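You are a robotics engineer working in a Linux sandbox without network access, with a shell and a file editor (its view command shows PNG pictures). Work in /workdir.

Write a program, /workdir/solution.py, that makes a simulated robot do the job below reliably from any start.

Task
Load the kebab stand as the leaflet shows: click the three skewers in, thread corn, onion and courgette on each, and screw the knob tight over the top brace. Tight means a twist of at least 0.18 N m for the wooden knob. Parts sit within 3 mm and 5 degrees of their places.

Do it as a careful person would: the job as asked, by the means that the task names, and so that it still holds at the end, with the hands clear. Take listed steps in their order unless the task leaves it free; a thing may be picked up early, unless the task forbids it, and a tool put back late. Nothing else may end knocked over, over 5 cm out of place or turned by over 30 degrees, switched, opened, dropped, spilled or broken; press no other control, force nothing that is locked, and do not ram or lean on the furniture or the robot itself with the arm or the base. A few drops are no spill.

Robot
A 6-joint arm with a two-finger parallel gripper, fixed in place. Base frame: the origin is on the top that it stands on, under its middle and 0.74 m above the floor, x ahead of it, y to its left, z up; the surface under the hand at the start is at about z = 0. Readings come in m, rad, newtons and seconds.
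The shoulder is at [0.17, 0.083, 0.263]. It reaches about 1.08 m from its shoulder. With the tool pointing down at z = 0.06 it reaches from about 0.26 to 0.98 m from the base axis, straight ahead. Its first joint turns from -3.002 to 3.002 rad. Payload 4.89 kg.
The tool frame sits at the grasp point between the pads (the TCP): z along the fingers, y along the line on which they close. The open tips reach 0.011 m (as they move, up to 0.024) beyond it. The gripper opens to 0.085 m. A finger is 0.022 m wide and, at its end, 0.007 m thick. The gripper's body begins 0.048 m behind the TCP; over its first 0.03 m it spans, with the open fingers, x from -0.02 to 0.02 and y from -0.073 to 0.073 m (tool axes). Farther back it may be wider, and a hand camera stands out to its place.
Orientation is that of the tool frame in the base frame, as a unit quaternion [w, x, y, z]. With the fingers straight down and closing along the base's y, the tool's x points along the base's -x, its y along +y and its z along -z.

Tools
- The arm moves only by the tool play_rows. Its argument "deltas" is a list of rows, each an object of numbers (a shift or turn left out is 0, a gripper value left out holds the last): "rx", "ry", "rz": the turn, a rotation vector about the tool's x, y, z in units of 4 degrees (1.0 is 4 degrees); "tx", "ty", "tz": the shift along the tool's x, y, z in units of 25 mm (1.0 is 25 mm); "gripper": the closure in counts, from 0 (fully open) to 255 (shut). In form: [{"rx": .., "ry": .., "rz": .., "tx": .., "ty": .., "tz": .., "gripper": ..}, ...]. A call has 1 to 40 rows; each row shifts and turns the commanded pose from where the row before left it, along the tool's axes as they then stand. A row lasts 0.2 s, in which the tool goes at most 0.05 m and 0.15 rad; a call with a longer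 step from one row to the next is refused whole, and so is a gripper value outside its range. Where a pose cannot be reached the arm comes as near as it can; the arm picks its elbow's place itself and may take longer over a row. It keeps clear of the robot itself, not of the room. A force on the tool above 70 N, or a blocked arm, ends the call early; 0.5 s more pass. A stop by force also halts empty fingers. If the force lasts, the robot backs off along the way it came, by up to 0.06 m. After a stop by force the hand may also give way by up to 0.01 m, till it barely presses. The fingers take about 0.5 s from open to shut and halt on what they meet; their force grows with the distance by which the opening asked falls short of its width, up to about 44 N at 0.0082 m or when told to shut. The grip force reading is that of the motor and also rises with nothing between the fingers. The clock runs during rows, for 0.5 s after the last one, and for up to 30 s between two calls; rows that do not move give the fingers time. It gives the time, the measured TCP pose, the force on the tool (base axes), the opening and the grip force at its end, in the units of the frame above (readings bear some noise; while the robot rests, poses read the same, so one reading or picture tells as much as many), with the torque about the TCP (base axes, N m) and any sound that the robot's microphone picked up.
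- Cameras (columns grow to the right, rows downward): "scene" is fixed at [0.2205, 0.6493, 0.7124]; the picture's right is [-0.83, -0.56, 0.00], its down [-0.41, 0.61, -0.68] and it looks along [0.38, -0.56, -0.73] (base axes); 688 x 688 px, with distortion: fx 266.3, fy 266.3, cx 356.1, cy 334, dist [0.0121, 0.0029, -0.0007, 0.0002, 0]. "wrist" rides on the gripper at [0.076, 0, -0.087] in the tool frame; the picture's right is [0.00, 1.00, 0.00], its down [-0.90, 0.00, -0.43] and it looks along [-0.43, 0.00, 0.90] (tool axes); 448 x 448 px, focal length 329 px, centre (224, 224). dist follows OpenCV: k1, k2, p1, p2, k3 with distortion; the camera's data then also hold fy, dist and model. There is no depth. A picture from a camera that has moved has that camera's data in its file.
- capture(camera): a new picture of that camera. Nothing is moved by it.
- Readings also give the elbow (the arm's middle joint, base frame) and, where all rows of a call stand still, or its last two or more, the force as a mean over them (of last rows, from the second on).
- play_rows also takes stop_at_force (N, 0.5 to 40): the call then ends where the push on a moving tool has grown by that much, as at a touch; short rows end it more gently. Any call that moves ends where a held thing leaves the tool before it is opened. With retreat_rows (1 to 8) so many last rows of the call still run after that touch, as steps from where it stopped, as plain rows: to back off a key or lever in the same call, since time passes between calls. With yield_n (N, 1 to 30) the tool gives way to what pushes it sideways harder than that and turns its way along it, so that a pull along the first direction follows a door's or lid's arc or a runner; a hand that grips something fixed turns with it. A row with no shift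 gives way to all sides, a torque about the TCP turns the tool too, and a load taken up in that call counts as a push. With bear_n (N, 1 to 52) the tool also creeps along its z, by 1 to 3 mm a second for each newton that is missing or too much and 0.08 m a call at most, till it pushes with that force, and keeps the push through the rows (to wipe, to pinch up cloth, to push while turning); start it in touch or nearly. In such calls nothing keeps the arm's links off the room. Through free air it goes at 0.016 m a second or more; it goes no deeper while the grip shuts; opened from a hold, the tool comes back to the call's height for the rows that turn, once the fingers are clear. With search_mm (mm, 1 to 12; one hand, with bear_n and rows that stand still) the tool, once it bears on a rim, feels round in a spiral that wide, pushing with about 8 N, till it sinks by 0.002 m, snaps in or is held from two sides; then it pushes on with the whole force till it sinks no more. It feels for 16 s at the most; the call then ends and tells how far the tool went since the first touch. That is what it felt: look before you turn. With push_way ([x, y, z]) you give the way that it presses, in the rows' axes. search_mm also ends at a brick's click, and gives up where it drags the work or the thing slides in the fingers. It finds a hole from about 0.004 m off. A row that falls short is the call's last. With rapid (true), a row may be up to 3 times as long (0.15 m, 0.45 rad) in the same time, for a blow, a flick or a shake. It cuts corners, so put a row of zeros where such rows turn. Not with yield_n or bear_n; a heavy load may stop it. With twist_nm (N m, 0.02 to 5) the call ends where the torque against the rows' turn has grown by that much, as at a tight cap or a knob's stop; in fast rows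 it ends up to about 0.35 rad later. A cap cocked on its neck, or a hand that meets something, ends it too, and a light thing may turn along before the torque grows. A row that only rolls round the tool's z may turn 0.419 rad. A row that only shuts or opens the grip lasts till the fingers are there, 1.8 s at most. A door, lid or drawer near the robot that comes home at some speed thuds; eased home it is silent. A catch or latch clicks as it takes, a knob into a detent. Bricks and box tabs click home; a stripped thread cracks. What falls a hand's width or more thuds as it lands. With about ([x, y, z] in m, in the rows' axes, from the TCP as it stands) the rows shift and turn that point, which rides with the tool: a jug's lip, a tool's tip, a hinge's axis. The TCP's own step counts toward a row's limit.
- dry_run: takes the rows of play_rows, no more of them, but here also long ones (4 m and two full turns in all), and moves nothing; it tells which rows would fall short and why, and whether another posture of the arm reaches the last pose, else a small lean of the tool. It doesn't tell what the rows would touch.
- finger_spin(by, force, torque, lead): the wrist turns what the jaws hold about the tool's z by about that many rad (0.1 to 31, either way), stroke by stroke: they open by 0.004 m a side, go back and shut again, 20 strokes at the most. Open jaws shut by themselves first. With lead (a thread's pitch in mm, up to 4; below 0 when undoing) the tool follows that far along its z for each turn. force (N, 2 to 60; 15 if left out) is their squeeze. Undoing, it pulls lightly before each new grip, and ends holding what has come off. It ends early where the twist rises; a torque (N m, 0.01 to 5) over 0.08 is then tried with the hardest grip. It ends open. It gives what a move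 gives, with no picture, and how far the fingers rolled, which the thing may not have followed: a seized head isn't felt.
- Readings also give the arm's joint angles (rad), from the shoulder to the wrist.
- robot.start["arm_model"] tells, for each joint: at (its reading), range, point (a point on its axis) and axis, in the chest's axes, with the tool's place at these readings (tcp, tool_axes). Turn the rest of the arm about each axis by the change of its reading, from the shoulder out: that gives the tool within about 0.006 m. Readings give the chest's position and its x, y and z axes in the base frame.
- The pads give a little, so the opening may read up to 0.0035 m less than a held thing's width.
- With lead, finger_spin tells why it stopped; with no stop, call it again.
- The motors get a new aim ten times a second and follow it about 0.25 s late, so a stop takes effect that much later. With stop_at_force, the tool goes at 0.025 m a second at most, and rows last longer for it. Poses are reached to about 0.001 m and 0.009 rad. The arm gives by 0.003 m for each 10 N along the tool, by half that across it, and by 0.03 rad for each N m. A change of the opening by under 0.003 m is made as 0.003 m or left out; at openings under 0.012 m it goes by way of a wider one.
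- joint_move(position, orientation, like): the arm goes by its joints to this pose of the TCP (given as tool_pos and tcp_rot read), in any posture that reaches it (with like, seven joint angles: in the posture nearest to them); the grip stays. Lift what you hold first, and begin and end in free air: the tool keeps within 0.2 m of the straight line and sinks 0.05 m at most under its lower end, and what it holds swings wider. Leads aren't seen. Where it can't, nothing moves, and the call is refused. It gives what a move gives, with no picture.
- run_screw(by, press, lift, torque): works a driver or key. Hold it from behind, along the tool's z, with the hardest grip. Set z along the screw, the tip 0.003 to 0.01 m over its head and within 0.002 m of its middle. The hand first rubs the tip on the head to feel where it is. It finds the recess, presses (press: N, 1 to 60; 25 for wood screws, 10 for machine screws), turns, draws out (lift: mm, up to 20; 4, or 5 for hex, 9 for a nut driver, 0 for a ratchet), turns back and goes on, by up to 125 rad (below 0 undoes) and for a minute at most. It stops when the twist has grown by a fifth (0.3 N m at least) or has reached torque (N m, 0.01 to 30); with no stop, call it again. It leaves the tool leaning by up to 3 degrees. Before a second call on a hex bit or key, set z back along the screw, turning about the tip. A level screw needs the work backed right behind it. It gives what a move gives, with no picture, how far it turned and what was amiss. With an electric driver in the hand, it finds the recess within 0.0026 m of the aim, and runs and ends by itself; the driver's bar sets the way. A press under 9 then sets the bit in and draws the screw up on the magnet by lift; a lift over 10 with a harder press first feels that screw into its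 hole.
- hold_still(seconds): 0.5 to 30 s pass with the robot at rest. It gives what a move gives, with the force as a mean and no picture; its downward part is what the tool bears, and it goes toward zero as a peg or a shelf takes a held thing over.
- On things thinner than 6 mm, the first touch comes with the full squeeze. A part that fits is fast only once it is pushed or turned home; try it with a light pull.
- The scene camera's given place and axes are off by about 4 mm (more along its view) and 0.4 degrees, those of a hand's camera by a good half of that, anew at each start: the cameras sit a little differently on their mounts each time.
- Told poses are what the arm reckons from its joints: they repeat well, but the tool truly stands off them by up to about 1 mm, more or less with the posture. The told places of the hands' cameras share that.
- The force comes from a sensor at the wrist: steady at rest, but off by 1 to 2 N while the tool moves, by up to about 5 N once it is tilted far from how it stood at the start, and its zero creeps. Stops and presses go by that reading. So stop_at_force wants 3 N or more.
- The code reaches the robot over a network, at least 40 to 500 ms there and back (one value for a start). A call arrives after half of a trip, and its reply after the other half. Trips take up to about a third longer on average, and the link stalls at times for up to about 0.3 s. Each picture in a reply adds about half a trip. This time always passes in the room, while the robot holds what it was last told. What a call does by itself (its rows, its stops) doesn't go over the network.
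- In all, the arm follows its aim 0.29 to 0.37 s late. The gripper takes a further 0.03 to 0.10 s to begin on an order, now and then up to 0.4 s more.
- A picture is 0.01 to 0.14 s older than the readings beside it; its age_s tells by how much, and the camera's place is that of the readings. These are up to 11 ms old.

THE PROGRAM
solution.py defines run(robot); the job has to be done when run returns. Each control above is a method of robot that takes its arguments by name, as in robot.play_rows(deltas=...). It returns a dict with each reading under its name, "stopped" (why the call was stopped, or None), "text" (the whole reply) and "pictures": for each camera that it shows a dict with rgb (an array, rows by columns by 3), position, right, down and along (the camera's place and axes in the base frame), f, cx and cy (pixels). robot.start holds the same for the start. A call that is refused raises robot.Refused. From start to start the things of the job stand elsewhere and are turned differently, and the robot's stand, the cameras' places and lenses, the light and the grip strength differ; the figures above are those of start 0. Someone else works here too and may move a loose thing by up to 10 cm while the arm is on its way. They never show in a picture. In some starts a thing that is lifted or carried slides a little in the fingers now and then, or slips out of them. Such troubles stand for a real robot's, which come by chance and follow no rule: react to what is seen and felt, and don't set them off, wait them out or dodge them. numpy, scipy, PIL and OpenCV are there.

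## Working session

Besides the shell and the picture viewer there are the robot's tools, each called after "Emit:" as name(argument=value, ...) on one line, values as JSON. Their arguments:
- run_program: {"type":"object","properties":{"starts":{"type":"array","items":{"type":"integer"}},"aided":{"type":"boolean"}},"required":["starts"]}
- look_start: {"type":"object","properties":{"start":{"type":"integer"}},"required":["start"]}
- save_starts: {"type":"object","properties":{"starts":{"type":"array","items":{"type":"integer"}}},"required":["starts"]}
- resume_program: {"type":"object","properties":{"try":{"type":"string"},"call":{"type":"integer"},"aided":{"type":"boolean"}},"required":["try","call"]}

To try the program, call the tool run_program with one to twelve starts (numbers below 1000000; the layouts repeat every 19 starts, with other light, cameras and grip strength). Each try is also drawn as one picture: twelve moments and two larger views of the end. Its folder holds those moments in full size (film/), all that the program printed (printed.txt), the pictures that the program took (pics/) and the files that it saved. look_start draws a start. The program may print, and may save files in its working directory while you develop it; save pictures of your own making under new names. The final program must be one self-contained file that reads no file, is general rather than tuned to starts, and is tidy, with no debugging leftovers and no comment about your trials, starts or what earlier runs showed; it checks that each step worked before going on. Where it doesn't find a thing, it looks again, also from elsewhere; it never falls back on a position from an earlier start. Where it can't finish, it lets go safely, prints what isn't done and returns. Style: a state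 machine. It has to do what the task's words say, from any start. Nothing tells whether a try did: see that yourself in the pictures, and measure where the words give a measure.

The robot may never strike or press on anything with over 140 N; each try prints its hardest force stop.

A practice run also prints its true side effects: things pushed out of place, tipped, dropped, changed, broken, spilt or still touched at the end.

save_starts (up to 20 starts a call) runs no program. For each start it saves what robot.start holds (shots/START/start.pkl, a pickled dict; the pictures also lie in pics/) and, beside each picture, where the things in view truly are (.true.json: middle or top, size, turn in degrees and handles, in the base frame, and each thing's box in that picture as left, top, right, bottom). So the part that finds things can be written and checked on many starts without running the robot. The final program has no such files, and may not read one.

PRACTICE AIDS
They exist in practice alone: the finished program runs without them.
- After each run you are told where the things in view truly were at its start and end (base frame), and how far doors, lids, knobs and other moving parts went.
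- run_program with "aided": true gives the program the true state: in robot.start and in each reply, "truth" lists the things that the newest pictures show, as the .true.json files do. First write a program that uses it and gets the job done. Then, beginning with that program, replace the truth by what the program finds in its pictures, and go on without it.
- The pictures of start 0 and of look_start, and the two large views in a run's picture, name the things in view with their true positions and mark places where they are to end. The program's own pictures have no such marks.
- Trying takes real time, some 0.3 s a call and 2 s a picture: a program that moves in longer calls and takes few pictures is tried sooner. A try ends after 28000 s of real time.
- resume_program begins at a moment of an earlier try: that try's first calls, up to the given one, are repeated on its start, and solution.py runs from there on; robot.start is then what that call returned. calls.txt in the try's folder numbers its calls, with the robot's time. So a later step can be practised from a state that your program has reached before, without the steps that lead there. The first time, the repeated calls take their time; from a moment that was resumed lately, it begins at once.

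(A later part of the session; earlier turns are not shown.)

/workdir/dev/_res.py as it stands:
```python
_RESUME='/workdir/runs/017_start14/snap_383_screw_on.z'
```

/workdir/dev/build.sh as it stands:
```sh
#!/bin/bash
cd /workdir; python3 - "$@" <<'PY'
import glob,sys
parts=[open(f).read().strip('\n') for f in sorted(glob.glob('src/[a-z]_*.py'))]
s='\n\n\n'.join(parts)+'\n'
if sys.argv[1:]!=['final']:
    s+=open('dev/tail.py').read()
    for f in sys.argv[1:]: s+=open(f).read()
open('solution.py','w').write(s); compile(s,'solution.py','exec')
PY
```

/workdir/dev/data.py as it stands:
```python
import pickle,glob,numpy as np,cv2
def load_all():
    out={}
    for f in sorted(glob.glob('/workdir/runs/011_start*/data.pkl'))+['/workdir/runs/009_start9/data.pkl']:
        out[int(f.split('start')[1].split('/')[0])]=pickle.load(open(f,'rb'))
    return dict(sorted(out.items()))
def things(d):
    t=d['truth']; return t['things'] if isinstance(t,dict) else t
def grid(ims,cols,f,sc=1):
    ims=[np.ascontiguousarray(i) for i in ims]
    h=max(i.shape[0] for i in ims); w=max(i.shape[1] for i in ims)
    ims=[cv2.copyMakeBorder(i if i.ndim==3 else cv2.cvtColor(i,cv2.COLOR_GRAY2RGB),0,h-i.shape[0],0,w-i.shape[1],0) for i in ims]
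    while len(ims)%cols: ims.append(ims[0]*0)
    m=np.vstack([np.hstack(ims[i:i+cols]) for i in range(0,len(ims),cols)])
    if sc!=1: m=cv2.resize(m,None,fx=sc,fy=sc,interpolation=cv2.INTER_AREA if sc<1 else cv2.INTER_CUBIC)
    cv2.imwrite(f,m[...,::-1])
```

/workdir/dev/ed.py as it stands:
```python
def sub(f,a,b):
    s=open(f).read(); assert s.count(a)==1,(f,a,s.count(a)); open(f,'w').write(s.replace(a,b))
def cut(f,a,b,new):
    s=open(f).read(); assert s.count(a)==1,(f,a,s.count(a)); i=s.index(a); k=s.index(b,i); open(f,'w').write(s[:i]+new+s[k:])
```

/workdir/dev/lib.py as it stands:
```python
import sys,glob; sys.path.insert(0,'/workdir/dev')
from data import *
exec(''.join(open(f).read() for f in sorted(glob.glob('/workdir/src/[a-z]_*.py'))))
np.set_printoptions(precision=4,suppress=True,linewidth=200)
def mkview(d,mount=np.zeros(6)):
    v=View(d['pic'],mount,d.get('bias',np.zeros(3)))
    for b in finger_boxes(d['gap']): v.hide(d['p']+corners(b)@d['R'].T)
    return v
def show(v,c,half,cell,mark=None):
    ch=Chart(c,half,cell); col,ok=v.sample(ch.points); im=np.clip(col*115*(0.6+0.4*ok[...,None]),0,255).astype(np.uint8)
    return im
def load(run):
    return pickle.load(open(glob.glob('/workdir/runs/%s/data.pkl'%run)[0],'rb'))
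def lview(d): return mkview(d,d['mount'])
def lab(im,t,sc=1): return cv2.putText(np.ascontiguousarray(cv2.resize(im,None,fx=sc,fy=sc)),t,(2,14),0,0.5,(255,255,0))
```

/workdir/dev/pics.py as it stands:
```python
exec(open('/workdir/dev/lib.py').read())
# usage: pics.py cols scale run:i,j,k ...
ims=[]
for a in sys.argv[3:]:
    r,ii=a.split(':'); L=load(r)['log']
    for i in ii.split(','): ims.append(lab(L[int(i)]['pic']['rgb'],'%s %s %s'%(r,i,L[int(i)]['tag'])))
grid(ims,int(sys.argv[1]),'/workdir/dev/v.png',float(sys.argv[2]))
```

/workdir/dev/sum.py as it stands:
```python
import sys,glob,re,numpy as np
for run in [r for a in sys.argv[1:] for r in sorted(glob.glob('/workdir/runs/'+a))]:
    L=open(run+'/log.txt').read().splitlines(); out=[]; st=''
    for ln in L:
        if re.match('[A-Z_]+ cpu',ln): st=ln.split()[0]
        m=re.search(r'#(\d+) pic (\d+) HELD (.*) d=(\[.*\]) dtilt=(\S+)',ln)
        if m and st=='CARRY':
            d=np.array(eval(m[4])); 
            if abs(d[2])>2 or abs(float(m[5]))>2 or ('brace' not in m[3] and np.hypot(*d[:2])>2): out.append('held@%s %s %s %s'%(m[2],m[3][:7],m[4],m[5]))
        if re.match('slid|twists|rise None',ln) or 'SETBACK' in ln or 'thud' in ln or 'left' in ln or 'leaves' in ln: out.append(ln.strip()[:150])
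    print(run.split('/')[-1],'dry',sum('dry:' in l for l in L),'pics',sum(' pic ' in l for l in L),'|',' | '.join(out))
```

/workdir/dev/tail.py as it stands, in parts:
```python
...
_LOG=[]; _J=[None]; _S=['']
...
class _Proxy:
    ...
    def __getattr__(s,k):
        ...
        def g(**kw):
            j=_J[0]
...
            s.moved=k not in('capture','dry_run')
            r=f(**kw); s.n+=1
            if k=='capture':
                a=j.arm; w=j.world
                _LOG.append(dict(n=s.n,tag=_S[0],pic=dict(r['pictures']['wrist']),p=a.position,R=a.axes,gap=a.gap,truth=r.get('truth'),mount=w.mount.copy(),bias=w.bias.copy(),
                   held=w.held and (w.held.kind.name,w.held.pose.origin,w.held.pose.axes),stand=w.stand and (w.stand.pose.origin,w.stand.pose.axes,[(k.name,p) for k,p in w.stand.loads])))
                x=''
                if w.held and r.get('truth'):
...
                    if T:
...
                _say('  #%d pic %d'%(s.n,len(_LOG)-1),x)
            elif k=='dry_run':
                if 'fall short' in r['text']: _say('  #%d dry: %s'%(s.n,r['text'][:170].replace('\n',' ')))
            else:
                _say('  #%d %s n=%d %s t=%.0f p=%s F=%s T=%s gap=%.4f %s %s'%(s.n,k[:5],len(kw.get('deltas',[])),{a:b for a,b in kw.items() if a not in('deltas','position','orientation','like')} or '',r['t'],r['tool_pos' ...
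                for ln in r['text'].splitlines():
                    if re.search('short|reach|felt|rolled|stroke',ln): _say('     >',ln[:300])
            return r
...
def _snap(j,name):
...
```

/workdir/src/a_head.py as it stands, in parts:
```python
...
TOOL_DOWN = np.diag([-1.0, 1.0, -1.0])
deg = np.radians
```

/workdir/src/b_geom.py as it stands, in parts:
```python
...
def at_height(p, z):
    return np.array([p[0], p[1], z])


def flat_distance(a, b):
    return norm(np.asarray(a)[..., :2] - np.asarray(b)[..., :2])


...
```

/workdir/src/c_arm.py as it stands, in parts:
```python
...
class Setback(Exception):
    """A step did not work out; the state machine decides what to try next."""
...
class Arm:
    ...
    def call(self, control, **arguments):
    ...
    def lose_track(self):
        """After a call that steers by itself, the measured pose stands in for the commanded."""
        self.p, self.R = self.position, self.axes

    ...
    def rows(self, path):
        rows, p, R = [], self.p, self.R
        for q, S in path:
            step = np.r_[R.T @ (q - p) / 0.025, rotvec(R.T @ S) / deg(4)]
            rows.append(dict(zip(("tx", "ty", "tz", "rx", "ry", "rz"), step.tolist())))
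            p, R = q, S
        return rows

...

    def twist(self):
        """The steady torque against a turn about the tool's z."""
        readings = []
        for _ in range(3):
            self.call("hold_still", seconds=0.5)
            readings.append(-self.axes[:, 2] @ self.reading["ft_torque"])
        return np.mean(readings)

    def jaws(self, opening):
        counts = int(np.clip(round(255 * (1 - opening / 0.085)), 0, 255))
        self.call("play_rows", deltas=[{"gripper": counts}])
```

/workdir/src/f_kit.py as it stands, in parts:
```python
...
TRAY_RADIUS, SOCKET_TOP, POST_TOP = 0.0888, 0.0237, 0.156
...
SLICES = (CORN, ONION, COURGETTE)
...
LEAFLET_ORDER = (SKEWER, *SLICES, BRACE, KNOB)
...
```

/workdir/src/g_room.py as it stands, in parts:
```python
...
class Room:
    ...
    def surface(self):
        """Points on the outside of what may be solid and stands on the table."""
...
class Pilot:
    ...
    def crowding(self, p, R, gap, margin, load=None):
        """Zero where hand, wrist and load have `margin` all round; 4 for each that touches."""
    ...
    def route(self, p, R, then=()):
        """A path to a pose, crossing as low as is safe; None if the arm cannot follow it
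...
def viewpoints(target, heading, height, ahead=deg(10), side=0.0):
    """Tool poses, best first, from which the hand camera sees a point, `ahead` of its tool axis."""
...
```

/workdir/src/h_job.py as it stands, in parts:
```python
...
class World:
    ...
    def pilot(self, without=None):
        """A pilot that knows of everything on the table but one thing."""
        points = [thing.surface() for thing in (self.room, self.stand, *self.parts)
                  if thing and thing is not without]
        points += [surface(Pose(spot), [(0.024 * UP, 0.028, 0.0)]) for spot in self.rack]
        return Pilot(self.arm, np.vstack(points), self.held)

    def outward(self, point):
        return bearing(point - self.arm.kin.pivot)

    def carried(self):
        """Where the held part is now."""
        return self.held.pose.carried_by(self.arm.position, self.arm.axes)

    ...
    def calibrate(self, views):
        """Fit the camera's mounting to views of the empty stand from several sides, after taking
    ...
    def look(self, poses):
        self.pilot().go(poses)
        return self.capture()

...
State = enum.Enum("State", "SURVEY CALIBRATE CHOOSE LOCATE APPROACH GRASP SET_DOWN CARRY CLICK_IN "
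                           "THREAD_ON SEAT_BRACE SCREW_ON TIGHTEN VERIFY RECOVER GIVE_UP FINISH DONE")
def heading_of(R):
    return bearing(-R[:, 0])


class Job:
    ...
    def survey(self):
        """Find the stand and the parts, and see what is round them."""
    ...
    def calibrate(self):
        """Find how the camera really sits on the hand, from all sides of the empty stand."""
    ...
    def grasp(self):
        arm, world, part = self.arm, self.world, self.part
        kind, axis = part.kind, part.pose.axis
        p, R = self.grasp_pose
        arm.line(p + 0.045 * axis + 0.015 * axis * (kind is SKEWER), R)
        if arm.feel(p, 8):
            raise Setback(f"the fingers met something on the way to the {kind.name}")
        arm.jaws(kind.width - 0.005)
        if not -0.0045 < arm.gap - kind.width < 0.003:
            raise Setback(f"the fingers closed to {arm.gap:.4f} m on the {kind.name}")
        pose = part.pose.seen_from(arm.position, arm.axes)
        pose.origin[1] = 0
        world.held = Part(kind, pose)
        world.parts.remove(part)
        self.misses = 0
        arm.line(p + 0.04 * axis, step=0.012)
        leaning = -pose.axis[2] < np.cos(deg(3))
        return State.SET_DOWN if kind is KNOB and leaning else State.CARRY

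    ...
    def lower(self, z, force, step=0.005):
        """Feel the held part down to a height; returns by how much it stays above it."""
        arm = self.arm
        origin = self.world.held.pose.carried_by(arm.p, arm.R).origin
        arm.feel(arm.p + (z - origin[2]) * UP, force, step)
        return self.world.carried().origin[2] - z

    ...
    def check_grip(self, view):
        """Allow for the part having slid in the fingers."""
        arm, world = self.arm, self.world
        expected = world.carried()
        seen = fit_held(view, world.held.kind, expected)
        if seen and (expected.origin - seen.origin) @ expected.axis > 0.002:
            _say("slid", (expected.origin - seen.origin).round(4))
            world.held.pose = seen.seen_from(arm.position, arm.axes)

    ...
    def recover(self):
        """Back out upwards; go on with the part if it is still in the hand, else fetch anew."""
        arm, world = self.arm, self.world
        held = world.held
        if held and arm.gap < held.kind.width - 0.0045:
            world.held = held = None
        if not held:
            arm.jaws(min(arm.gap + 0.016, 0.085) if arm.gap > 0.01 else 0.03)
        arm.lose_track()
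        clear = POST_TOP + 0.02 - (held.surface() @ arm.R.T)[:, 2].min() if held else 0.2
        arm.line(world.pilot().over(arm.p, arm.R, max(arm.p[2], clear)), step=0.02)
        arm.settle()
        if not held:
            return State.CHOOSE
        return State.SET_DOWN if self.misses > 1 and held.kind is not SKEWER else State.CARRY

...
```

```bash
cd /workdir; python3 dev/sum.py '024*'
```

```text
024_start10 dry 1 pics 87 | twists [0.0, 0.05, 0.07, 0.06, 0.11, 0.14, 0.17, 0.18, 0.28, 0.3, 0.24, 0.29, 0.37]
024_start4 dry 0 pics 91 | held@21 steel s [0.4, 0.1, -6.6] -0 | slid [0.0001 0.0003 0.0059] | held@31 corn wh [47.6, 3.7, -152.1] -0 | rise None | rise None | rise None | SETBACK the corn wheel does not sit in its place | held@46 corn wh [1.2, -0.2, -5.0] 1 | slid [ 0.0002 -0.0002  0.004 ] | twists [0.0, 0.08, 0.11, 0.11, 0.16, 0.23, 0.26, 0.33]
024_start5 dry 0 pics 105 | #407 play_ n=4  t=508 p=[0.9733, -0.3546, 0.0744] F=[0.2, -1.0, -0.1] T=[0.11, -0.02, 0.06] gap=0.0276  stopped in row 4: the held thing left the tool | SETBACK a move did not arrive: stopped in row 4: the held thing left the tool; the commanded pose is now the measured one | held@80 wooden  [221.7, -12.3, -189.4] 72 | SETBACK the knob did not come to rest on the post | SETBACK the knob is not where it was | SETBACK the knob is not where it was | SETBACK the knob has gone | SETBACK the knob has gone | SETBACK the knob is not where it was | SETBACK the knob has gone
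024_start6 dry 6 pics 81 | twists [0.0, 0.05, 0.05, -0.03, 0.1, 0.13, 0.16, 0.17, 0.25, 0.28, 0.33]
024_start7 dry 0 pics 79 | twists [0.0, 0.06, 0.1, 0.07, 0.13, 0.19, 0.17, 0.23, 0.25, 0.3, 0.37]
024_start8 dry 0 pics 86 | held@40 corn wh [1.0, 0.8, -2.5] -0 | SETBACK the fingers closed to 0.0381 m on the onion slice | twists [0.0, 0.08, 0.11, 0.13, 0.14, 0.21, 0.25, 0.31, 0.33]
```

```bash
cd /workdir && grep -B9 -A3 'pic 31 ' runs/024_start4/log.txt | cut -c1-150; grep -B4 'left the tool' runs/024_start5/log.txt | head -6| cut -c1-150; python3 - <<'E'
exec(open('dev/lib.py').read())
L=load('024_start5')['log']
for i in range(78,len(L)):
    print(i,L[i]['tag'],[(t['centre'],t['tilt']) for t in L[i]['truth'] if 'knob' in t['name']] if i in(79,80,81,82,len(L)-1) else '',end='; ')
L=load('024_start4')['log']
for i in (30,31,32): print([(t['centre'],t['tilt']) for t in L[i]['truth'] if 'corn' in t['name']])
E
python3 dev/pics.py 5 0.7 024_start4:30,31 024_start5:79,80,81,82,83,-3,-2,-1
```

```text
  #149 joint n=0  t=212 p=[0.3658, -0.3213, 0.1034] F=[-0.3, 0.2, 0.2] T=[-0.03, -0.06, 0.0] gap=0.0624  
  #150 pic 30 
GRASP cpu=11 ('corn wheel', [0.3663, -0.3209, 0.038], np.float64(0.0))
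  #152 play_ n=1  t=214 p=[0.3666, -0.3207, 0.0869] F=[-0.2, 0.0, 0.3] T=[-0.01, -0.03, 0.01] gap=0.0624  
  #153 play_ n=9 {'stop_at_force': 8} t=217 p=[0.3664, -0.3206, 0.0422] F=[-0.3, -0.1, 0.3] T=[0.01, -0.06, 0.0] gap=0.0624  
  #154 play_ n=1  t=218 p=[0.3663, -0.3206, 0.0421] F=[-0.1, 0.1, 0.4] T=[-0.03, -0.04, -0.01] gap=0.0396  
  #155 play_ n=4  t=220 p=[0.3662, -0.3206, 0.0822] F=[-0.1, -0.2, 0.0] T=[0.0, -0.02, -0.03] gap=0.0396  
CARRY cpu=11 ('corn wheel', [0.3663, -0.3209, 0.038], np.float64(0.0))
  #157 play_ n=17  t=224 p=[0.7064, -0.1675, 0.2202] F=[-0.4, -0.5, 0.0] T=[0.07, -0.08, -0.01] gap=0.0396  
  #158 pic 31 HELD corn wheel d=[47.6, 3.7, -152.1] dtilt=-0
  #160 play_ n=4  t=227 p=[0.7243, -0.0757, 0.2022] F=[-0.1, -0.1, 0.1] T=[0.0, -0.05, 0.01] gap=0.0396  
  #161 joint n=0  t=228 p=[0.7242, -0.0761, 0.2021] F=[-0.3, -0.2, 0.0] T=[0.02, -0.07, 0.02] gap=0.0396  
THREAD_ON cpu=11 ('corn wheel', [0.3663, -0.3209, 0.038], np.float64(0.0))
GRASP cpu=36 ('knob', [0.9763, -0.3562, 0.031], np.float64(0.0))
  #404 play_ n=1  t=502 p=[0.9726, -0.3544, 0.08] F=[0.2, -1.0, -0.5] T=[0.09, -0.03, 0.06] gap=0.0497  
  #405 play_ n=9 {'stop_at_force': 8} t=505 p=[0.9729, -0.3544, 0.0343] F=[0.4, -0.7, 0.1] T=[0.08, 0.02, 0.04] gap=0.0497  
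  #406 play_ n=1  t=506 p=[0.9729, -0.3545, 0.0345] F=[0.4, -0.8, -0.1] T=[0.06, -0.01, 0.05] gap=0.0315  
  #407 play_ n=4  t=508 p=[0.9733, -0.3546, 0.0744] F=[0.2, -1.0, -0.1] T=[0.11, -0.02, 0.06] gap=0.0276  stopped in row 4: the held thing left the to
  SETBACK a move did not arrive: stopped in row 4: the held thing left the tool; the commanded pose is now the measured one
78 locate ; 79 approach [([0.977, -0.357, 0.016], 0)]; 80 carry [([0.978, -0.329, 0.016], 90)]; 81 survey [([0.978, -0.329, 0.016], 90)]; 82 locate [([0.978, -0.329, 0.016], 90)]; 83 locate ; 84 locate ; 85 survey ; 86 locate ; 87 locate ; 88 locate ; 89 survey ; 90 locate ; 91 locate ; 92 locate ; 93 approach ; 94 locate ; 95 locate ; 96 approach ; 97 locate ; 98 locate ; 99 locate ; 100 survey ; 101 locate ; 102 locate ; 103 locate ; 104 approach [([0.978, -0.329, 0.016], 90)]; [([0.682, -0.294, 0.015], 0), ([0.754, -0.164, 0.049], 0), ([0.366, -0.321, 0.023], 0)]
[([0.682, -0.294, 0.015], 0), ([0.754, -0.164, 0.049], 0), ([0.435, -0.293, 0.023], 0)]
[([0.682, -0.294, 0.015], 0), ([0.754, -0.164, 0.049], 0), ([0.435, -0.293, 0.023], 0)]
```

View /workdir/dev/v.png

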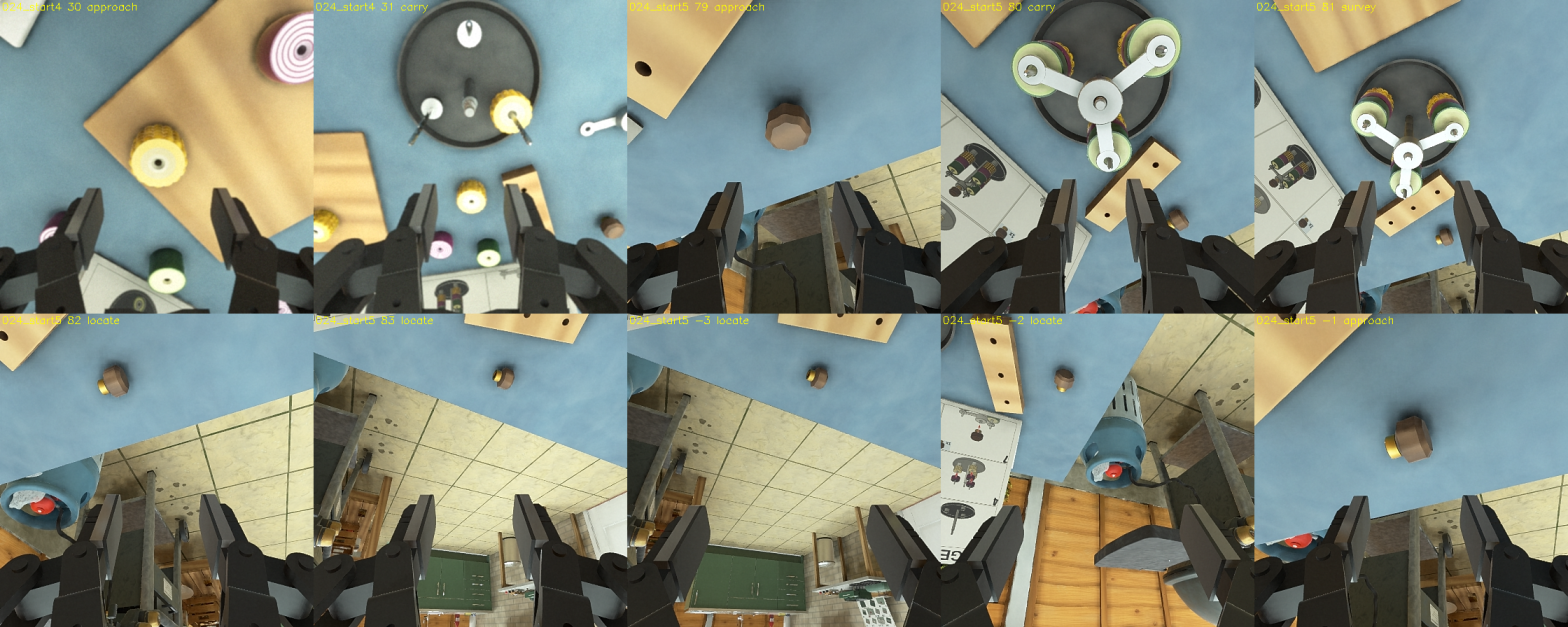

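```bash
cd /workdir && python3 - <<'E'
exec(open('dev/ed.py').read())
f='src/h_job.py'
sub('src/c_arm.py','''    def twist(self):''','''    def holds(self, width):
        """Do the fingers squeeze something about this wide?"""
        return self.reading["finger_force"] > 5 and max(width - 0.006, 0.001) < self.gap < width + 0.003

    def twist(self):''')
sub(f,'''        arm.jaws(kind.width - 0.005)
        if not -0.0045 < arm.gap - kind.width < 0.003:
''','''        arm.jaws(kind.width - (0.006 if kind in SLICES else 0.009))
        if not arm.holds(kind.width):
''')
sub(f,'if held and arm.gap < held.kind.width - 0.0045:','if held and not arm.holds(held.kind.width):')
sub(f,'''        expected = world.carried()
''','''        if not arm.holds(world.held.kind.width):
            raise Setback(f"the {world.held.kind.name} has slipped out")
        expected = world.carried()
''')
sub('dev/tail.py',"gap=%.4f %s %s'","gap=%.4f/%.0f %s %s'")
sub('dev/tail.py',"r['finger_gap'],r.get","r['finger_gap'],r['finger_force'],r.get")
E
cat > dev/x2.py <<'E'

def _prepare(j):
    arm,world=j.arm,j.world; rng=np.random.default_rng(int(abs(arm.p[0])*1e4))
    j.survey(); j.calibrate(); NM={'skewer':'steel skewer','knob':'wooden knob'}
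    for part in sorted(world.parts,key=lambda p:LEAFLET_ORDER.index(p.kind)):
        j.part=part; k=part.kind
        try:
            s=State.LOCATE
            for _ in range(8):
                s=getattr(j,s.name.lower())()
                if s in(State.CARRY,State.SET_DOWN): break
            else: continue
            f=rng.choice([0,rng.uniform(0.1,0.75)]); p0=arm.p
            hang=-(world.held.surface()@TOOL_DOWN)[:,2].min(); pl=world.pilot()
            for pose in viewpoints(at_height(world.stand.pose.origin,0.05),heading_of(arm.R),POST_TOP+0.03+hang,deg(8)):
                path=pl.crowding(*pose,arm.gap,0.025,world.held)<0.5 and pl.route(*pose)
                if path: break
            n=int(f*len(path)); at=path[n][0]; rows=arm.rows(path[:n+4]); rows[n]['gripper']=int(255*(1-(k.width+0.008)/0.085))
            arm.call('play_rows',deltas=rows); arm.lose_track(); world.held=None; j.recover()
            arm.call('hold_still',seconds=2)
            out=None
            for sw,h in((0,0.33),(1,0.24)):
                world.look(viewpoints(at_height(at,0.02),world.outward(at)+sw,h,deg(8)))
                T=[t for t in _LOG[-1]['truth'] if t['name']==NM.get(k.name,k.name) and not any(flat_distance(t['centre'],q.pose.origin)<0.012 for q in world.parts)]
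                if T and not out: t=min(T,key=lambda t:flat_distance(t['centre'],at)); out=(round(float(flat_distance(t['centre'],at)),2),t['centre'][2],t['tilt'])
            print('%s h%.2f %s'%(k.name[:4],at[2],out),end='; ')
        except Setback as e: print(k.name[:4],'X',str(e)[:30],end='; '); world.held=None; j.recover()
    world.parts=[]; j.surveys=0
    try: j.survey()
    except Setback: pass
    _snap(j,'choose')
E
dev/build.sh dev/x2.py; python3 dev/smoke.py
```

```text
smoke ok
```

Emit:
run_program(starts=[7,11,13,16], aided=true)

```text
start 7: the program ran to its end; ended at 486 s after 414 calls; force stops 0; side effects: none; picture: runs/025_start7/film.png
truly, at the start (base frame, m): kebab stand middle [0.625, -0.299, 0.078], turned 174.0 degrees; corn wheel middle [0.627, -0.111, 0.015], turned 61.0 degrees; corn wheel middle [0.33, -0.372, 0.023], turned -3.0 degrees; corn wheel middle [0.524, -0.122, 0.015], turned -12.0 degrees; onion slice middle [0.228, -0.429, 0.012], turned -37.0 degrees; onion slice middle [0.261, -0.22, 0.012], turned 106.0 degrees; onion slice middle [0.453, -0.302, 0.02], turned 131.0 degrees; courgette slice middle [0.419, -0.423, 0.014], turned -95.0 degrees; courgette slice middle [0.375, -0.086, 0.014], turned -100.0 degrees; courgette slice middle [0.47, -0.224, 0.022], turned 24.0 degrees; top brace middle [0.852, -0.149, 0.009], turned 145.0 degrees; steel skewer middle [0.767, -0.308, 0.078], turned 180.0 degrees; steel skewer middle [0.767, -0.363, 0.078], turned 180.0 degrees; steel skewer middle [0.767, -0.418, 0.078], turned 180.0 degrees; wooden knob middle [0.874, -0.262, 0.016], turned -20.0 degrees; pork sausage middle [0.168, -0.295, 0.02], turned -95.0 degrees
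truly, at the end (base frame, m): 
skew h0.28 (0.11, 0.022, 107); skew h0.18 (0.0, 0.078, 0); skew h0.18 (0.0, 0.078, 0); corn h0.11 (0.0, 0.015, 0); corn X the fingers closed to 0.0384 m; corn h0.12 (0.0, 0.023, 0); onio h0.11 (0.0, 0.012, 0); onio h0.11 (0.01, 0.02, 0); onio h0.36 (0.14, 0.02, 0); cour h0.11 (0.0, 0.014, 0); cour h0.11 (0.0, 0.022, 0); cour h0.11 (0.0, 0.014, 0); top  h0.11 (0.01, 0.009, 0); knob h0.11 None; loads 0

start 11: the program ran to its end; ended at 574 s after 414 calls; force stops 0; side effects: none; picture: runs/025_start11/film.png
truly, at the start (base frame, m): kebab stand middle [0.632, -0.294, 0.078], turned -179.0 degrees; corn wheel middle [0.614, -0.082, 0.015], turned 82.0 degrees; corn wheel middle [0.3, -0.275, 0.023], turned 15.0 degrees; corn wheel middle [0.292, -0.471, 0.015], turned 96.0 degrees; onion slice middle [0.276, -0.161, 0.019], turned 2.0 degrees; onion slice middle [0.508, -0.059, 0.012], turned 156.0 degrees; onion slice middle [0.616, -0.428, 0.012], turned -80.0 degrees; courgette slice middle [0.365, -0.376, 0.022], turned 11.0 degrees; courgette slice middle [0.269, -0.349, 0.022], turned -119.0 degrees; courgette slice middle [0.535, -0.156, 0.014], turned 75.0 degrees; top brace middle [0.894, -0.16, 0.009], turned -13.0 degrees; steel skewer middle [0.767, -0.301, 0.078], turned -176.0 degrees; steel skewer middle [0.771, -0.356, 0.078], turned -176.0 degrees; steel skewer middle [0.775, -0.411, 0.078], turned -176.0 degrees; wooden knob middle [0.709, -0.052, 0.016], turned -35.0 degrees; vegetable board middle [0.375, -0.282, 0.004], turned 175.0 degrees
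truly, at the end (base frame, m): kebab stand middle [0.582, -0.267, 0.078], turned -179.0 degrees; corn wheel middle [0.615, -0.082, 0.015], turned 82.0 degrees; corn wheel middle [0.42, -0.329, 0.023], turned 25.0 degrees; corn wheel middle [0.292, -0.471, 0.015], turned 93.0 degrees; onion slice middle [0.34, -0.212, 0.02], turned 35.0 degrees; onion slice middle [0.507, -0.058, 0.012], turned 158.0 degrees; onion slice middle [0.617, -0.429, 0.012], turned -73.0 degrees; courgette slice middle [0.368, -0.377, 0.022], turned 22.0 degrees; courgette slice middle [0.269, -0.348, 0.022], turned -122.0 degrees; courgette slice middle [0.535, -0.155, 0.014], turned 77.0 degrees; top brace middle [0.894, -0.16, 0.009], turned -10.0 degrees; steel skewer middle [0.767, -0.301, 0.078], turned 176.0 degrees; steel skewer middle [0.66, -0.393, 0.008], turned 109.0 degrees; steel skewer middle [0.776, -0.41, 0.078], turned 177.0 degrees; wooden knob middle [0.71, -0.051, 0.016], turned -34.0 degrees; knurled nut middle [0.14, -0.385, 0.008], turned 180.0 degrees
skew h0.28 (0.08, 0.008, 95); skew h0.18 (0.0, 0.078, 0); skew h0.28 (0.03, 0.078, 0); corn h0.22 (0.02, 0.023, 0); corn h0.11 (0.0, 0.015, 0); corn h0.11 (0.0, 0.015, 0); onio h0.23 (0.01, 0.02, 0); onio h0.11 (0.0, 0.012, 0); onio h0.19 (0.01, 0.012, 0); cour h0.15 (0.0, 0.014, 0); cour h0.11 (0.0, 0.022, 0); cour h0.22 (0.0, 0.022, 0); top  h0.11 (0.01, 0.009, 0); knob h0.11 (0.0, 0.016, 0); loads 0

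start 13: the program ran to its end; ended at 495 s after 454 calls; force stops 0; side effects: none; picture: runs/025_start13/film.png
truly, at the start (base frame, m): kebab stand middle [0.683, -0.322, 0.078], turned 179.0 degrees; corn wheel middle [0.701, -0.085, 0.015], turned -100.0 degrees; corn wheel middle [0.379, -0.15, 0.019], turned -144.0 degrees; corn wheel middle [0.542, -0.12, 0.015], turned 145.0 degrees; onion slice middle [0.457, -0.221, 0.02], turned 143.0 degrees; onion slice middle [0.505, -0.04, 0.012], turned -124.0 degrees; onion slice middle [0.52, -0.43, 0.012], turned -9.0 degrees; courgette slice middle [0.309, -0.411, 0.014], turned -20.0 degrees; courgette slice middle [0.362, -0.257, 0.022], turned 171.0 degrees; courgette slice middle [0.39, -0.465, 0.014], turned 105.0 degrees; top brace middle [0.932, -0.2, 0.009], turned 18.0 degrees; steel skewer middle [0.82, -0.295, 0.078], turned -180.0 degrees; steel skewer middle [0.82, -0.35, 0.078], turned -180.0 degrees; steel skewer middle [0.82, -0.405, 0.078], turned -180.0 degrees; wooden knob middle [0.947, -0.432, 0.016], turned 95.0 degrees; vegetable board middle [0.453, -0.28, 0.004], turned -180.0 degrees
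truly, at the end (base frame, m): kebab stand middle [0.683, -0.322, 0.078], turned 179.0 degrees; corn wheel middle [0.699, -0.088, 0.015], turned -100.0 degrees; corn wheel middle [0.376, -0.146, 0.015], turned -141.0 degrees; corn wheel middle [0.623, -0.17, 0.021], turned -131.0 degrees; onion slice middle [0.457, -0.221, 0.02], turned 150.0 degrees; onion slice middle [0.665, -0.216, 0.021], turned -110.0 degrees; onion slice middle [0.518, -0.423, 0.012], turned -26.0 degrees; courgette slice middle [0.287, -0.342, 0.018], turned -17.0 degrees; courgette slice middle [0.361, -0.257, 0.022], turned 177.0 degrees; courgette slice middle [0.392, -0.463, 0.014], turned 100.0 degrees; top brace middle [0.934, -0.198, 0.009], turned 30.0 degrees; steel skewer middle [0.819, -0.295, 0.078], turned 175.0 degrees; steel skewer middle [0.819, -0.35, 0.078], turned 176.0 degrees; leaflet middle [0.67, -0.565, 0.133], turned -180.0 degrees; knurled nut middle [0.19, -0.385, 0.008], turned -180.0 degrees
skew h0.18 (0.0, 0.078, 0); skew h0.18 (0.0, 0.078, 0); skew h0.18 (0.0, 0.078, 0); corn h0.11 (0.01, 0.015, 0); corn h0.22 (0.07, 0.021, 90); corn h0.11 (0.01, 0.015, 0); onio h0.11 (0.01, 0.012, 0); onio h0.15 (0.0, 0.02, 0); onio h0.22 (0.01, 0.021, 27); cour h0.11 (0.0, 0.014, 0); cour h0.32 (0.14, 0.018, 15); cour h0.11 (0.0, 0.022, 0); top  h0.22 (0.07, 0.009, 0); knob h0.11 (0.05, 0.016, 180); loads 0

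start 16: the program ran to its end; ended at 457 s after 389 calls; force stops 0; side effects: none; picture: runs/025_start16/film.png
truly, at the start (base frame, m): kebab stand middle [0.626, -0.283, 0.078], turned 180.0 degrees; corn wheel middle [0.602, -0.416, 0.015], turned -78.0 degrees; corn wheel middle [0.404, -0.258, 0.023], turned 179.0 degrees; corn wheel middle [0.409, -0.33, 0.023], turned 166.0 degrees; onion slice middle [0.329, -0.172, 0.018], turned 61.0 degrees; onion slice middle [0.562, -0.148, 0.012], turned -3.0 degrees; onion slice middle [0.342, -0.399, 0.02], turned 95.0 degrees; courgette slice middle [0.419, -0.196, 0.022], turned 0.0 degrees; courgette slice middle [0.5, -0.396, 0.022], turned -93.0 degrees; courgette slice middle [0.261, -0.364, 0.014], turned 178.0 degrees; top brace middle [0.851, -0.176, 0.009], turned -107.0 degrees; steel skewer middle [0.775, -0.317, 0.078], turned -149.0 degrees; steel skewer middle [0.803, -0.364, 0.078], turned -149.0 degrees; steel skewer middle [0.831, -0.411, 0.078], turned -149.0 degrees; wooden knob middle [0.752, -0.157, 0.016], turned -18.0 degrees; vegetable board middle [0.405, -0.294, 0.004], turned 179.0 degrees
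truly, at the end (base frame, m): 
skew h0.18 (0.0, 0.078, 0); skew h0.21 (0.0, 0.078, 0); skew h0.18 (0.0, 0.078, 0); corn h0.12 (0.0, 0.023, 0); corn h0.12 (0.0, 0.023, 0); corn h0.22 (0.0, 0.015, 0); onio h0.11 (0.0, 0.016, 11); onio h0.12 (0.0, 0.02, 0); onio h0.11 (0.0, 0.012, 0); cour h0.22 (0.0, 0.022, 0); cour h0.15 (0.0, 0.014, 0); cour h0.18 (0.0, 0.022, 0); top  h0.22 (0.02, 0.009, 0); knob h0.18 None; loads 0
```

```bash
cd /workdir; ls; ls dev src; wc -l src/*.py; cat dev/build.sh; cat dev/res.sh; cat dev/tail.py
```

```text
dev
pics
runs
shots
solution.py
src
start0
dev:
_res.py
base.py
build.sh
c1.py
data.py
e1.py
e2.py
e3.py
e4.py
e5.py
e6.py
ed.py
ev.py
ev2.py
geo.py
l.png
lib.py
mont.py
mounts.pkl
pics.py
res.sh
room.py
s.png
smoke.py
sum.py
t.py
t1.py
t2.py
t3.py
t4.py
t5.py
t6.py
t7.py
t9.py
tail.py
v.png
v0.png
w.png
x1.py
x2.py

src:
a_head.py
b_geom.py
c_arm.py
d_view.py
e_fit.py
f_kit.py
g_room.py
h_job.py
   24 src/a_head.py
   51 src/b_geom.py
  201 src/c_arm.py
  130 src/d_view.py
  156 src/e_fit.py
  241 src/f_kit.py
  168 src/g_room.py
  521 src/h_job.py
 1492 total
#!/bin/bash
cd /workdir; python3 - "$@" <<'PY'
import glob,sys
parts=[open(f).read().strip('\n') for f in sorted(glob.glob('src/[a-z]_*.py'))]
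s='\n\n\n'.join(parts)+'\n'
if sys.argv[1:]!=['final']:
    s+=open('dev/tail.py').read()
    for f in sys.argv[1:]: s+=open(f).read()
open('solution.py','w').write(s); compile(s,'solution.py','exec')
PY
#!/bin/bash
# res.sh run call_state [extra]
cd /workdir; f=$(ls /workdir/runs/$1/snap_$2*.z | head -1); echo "_RESUME='$f'" > dev/_res.py; echo $f; shift; shift; dev/build.sh dev/_res.py "$@"

# ---- development logging (not part of the final program)
import pickle as _pk, time as _tm, traceback as _tb
_LOG=[]; _J=[None]; _S=['']
def _say(*a): print(*a,file=_F,flush=True)
class _Proxy:
    def __init__(s,r): s._r=r; s.start=r.start; s.Refused=r.Refused; s.n=0; s.moved=0
    def __getattr__(s,k):
        f=getattr(s._r,k)
        def g(**kw):
            j=_J[0]
            if s.moved: _F.write('      err %s\n'%np.round(1e3*(j.arm.position-j.arm.p),1).tolist()) if norm(j.arm.position-j.arm.p)>0.0008 else 0
            s.moved=k not in('capture','dry_run')
            r=f(**kw); s.n+=1
            if k=='capture':
                a=j.arm; w=j.world
                _LOG.append(dict(n=s.n,tag=_S[0],pic=dict(r['pictures']['wrist']),p=a.position,R=a.axes,gap=a.gap,truth=r.get('truth'),mount=w.mount.copy(),bias=w.bias.copy(),
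                   held=w.held and (w.held.kind.name,w.held.pose.origin,w.held.pose.axes),stand=w.stand and (w.stand.pose.origin,w.stand.pose.axes,[(k.name,p) for k,p in w.stand.loads])))
                x=''
                if w.held and r.get('truth'):
                    nm={'skewer':'steel skewer','knob':'wooden knob'}.get(w.held.kind.name,w.held.kind.name); K=w.held.kind
                    c=w.carried().point([0,0,0.0455 if K is SKEWER else -K.depth/2]); T=[t for t in r['truth'] if t['name']==nm]
                    if T:
                        t=min(T,key=lambda t:norm(t['centre']-c)); x='HELD %s d=%s dtilt=%.0f'%(nm,np.round(1e3*(t['centre']-c),1).tolist(),t['tilt']-np.degrees(w.carried().tilt))
                _say('  #%d pic %d'%(s.n,len(_LOG)-1),x)
            elif k=='dry_run':
                if 'fall short' in r['text']: _say('  #%d dry: %s'%(s.n,r['text'][:170].replace('\n',' ')))
            else:
                _say('  #%d %s n=%d %s t=%.0f p=%s F=%s T=%s gap=%.4f/%.0f %s %s'%(s.n,k[:5],len(kw.get('deltas',[])),{a:b for a,b in kw.items() if a not in('deltas','position','orientation','like')} or '',r['t'],r['tool_pos'],np.round(r['ft_force'],1).tolist(),np.round(r['ft_torque'],2).tolist(),r['finger_gap'],r['finger_force'],r.get('heard') or '',(r['stopped'] or '').replace('the force on the tool changed by as much as was asked','FORCE')[:110].split('; the commanded')[0]))
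                for ln in r['text'].splitlines():
                    if re.search('short|reach|felt|rolled|stroke',ln): _say('     >',ln[:300])
            return r
        return g
import io as _io, zlib as _zl
def _snap(j,name):
    G={id(v):k for k,v in globals().items() if isinstance(v,(type,Kind)) or callable(v) and getattr(v,'__module__',None)==run.__module__}
    class P(_pk.Pickler):
        def persistent_id(s,o):
            if isinstance(o,_Proxy): return '_proxy'
            return G.get(id(o))
    b=_io.BytesIO(); keep=j.sightings; j.sightings=[]
    P(b).dump((name,j)); j.sightings=keep
    open('snap_%d_%s.z'%(j.arm.robot.n,name),'wb').write(_zl.compress(b.getvalue(),1))
def _unsnap(f,proxy):
    class U(_pk.Unpickler):
        def persistent_load(s,k): return proxy if k=='_proxy' else globals()[k]
    return U(_io.BytesIO(_zl.decompress(open(f,'rb').read()))).load()
def _wrap(name):
    f=getattr(Job,name)
    def g(self):
        _S[0]=name; _say(name.upper(),'cpu=%.0f'%_tm.process_time(),self.part and (self.part.kind.name,self.part.pose.origin.round(4).tolist(),round(np.degrees(self.part.pose.tilt),1)))
        if name in('choose','carry','click_in','thread_on','seat_brace','screw_on','tighten','verify','recover','finish'): _snap(self,name)
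        try: return f(self)
        except Setback as e: _say('  SETBACK',e); raise
    setattr(Job,name,g)
for _s in State:
    if _s is not State.DONE: _wrap(_s.name.lower())
def run(robot):
    global _F
    _F=open('log.txt','w'); px=_Proxy(robot); first=State.SURVEY
    if '_RESUME' in globals():
        name,j=_unsnap(_RESUME,px); first=State[name.upper()]; px.n=int(_RESUME.split('snap_')[1].split('_')[0]); _J[0]=j
        px.start=dict(px.start,pictures=_pk.load(open('/workdir/shots/0/start.pkl','rb'))['pictures'])
        for a,b in((j,Job(px)),(j.world,World(j.arm))):
            for k,v in b.__dict__.items(): a.__dict__.setdefault(k,v)
    else: j=_J[0]=Job(px)
    try:
        if '_prepare' in globals(): _prepare(j)
        else: j.run(first)
    except Exception: print(_tb.format_exc()[-1500:])
    _say('END cpu=%.0f'%_tm.process_time(),'mount',j.world.mount.round(4),j.world.bias.round(4))
    w=j.world; print('loads',w.stand and len(w.stand.loads))
    _pk.dump(dict(log=_LOG,room=w.room.surface(),parts=[(p.kind.name,p.pose.origin) for p in w.parts],table=w.room.table,seen=w.room.seen),open('data.pkl','wb'))
```

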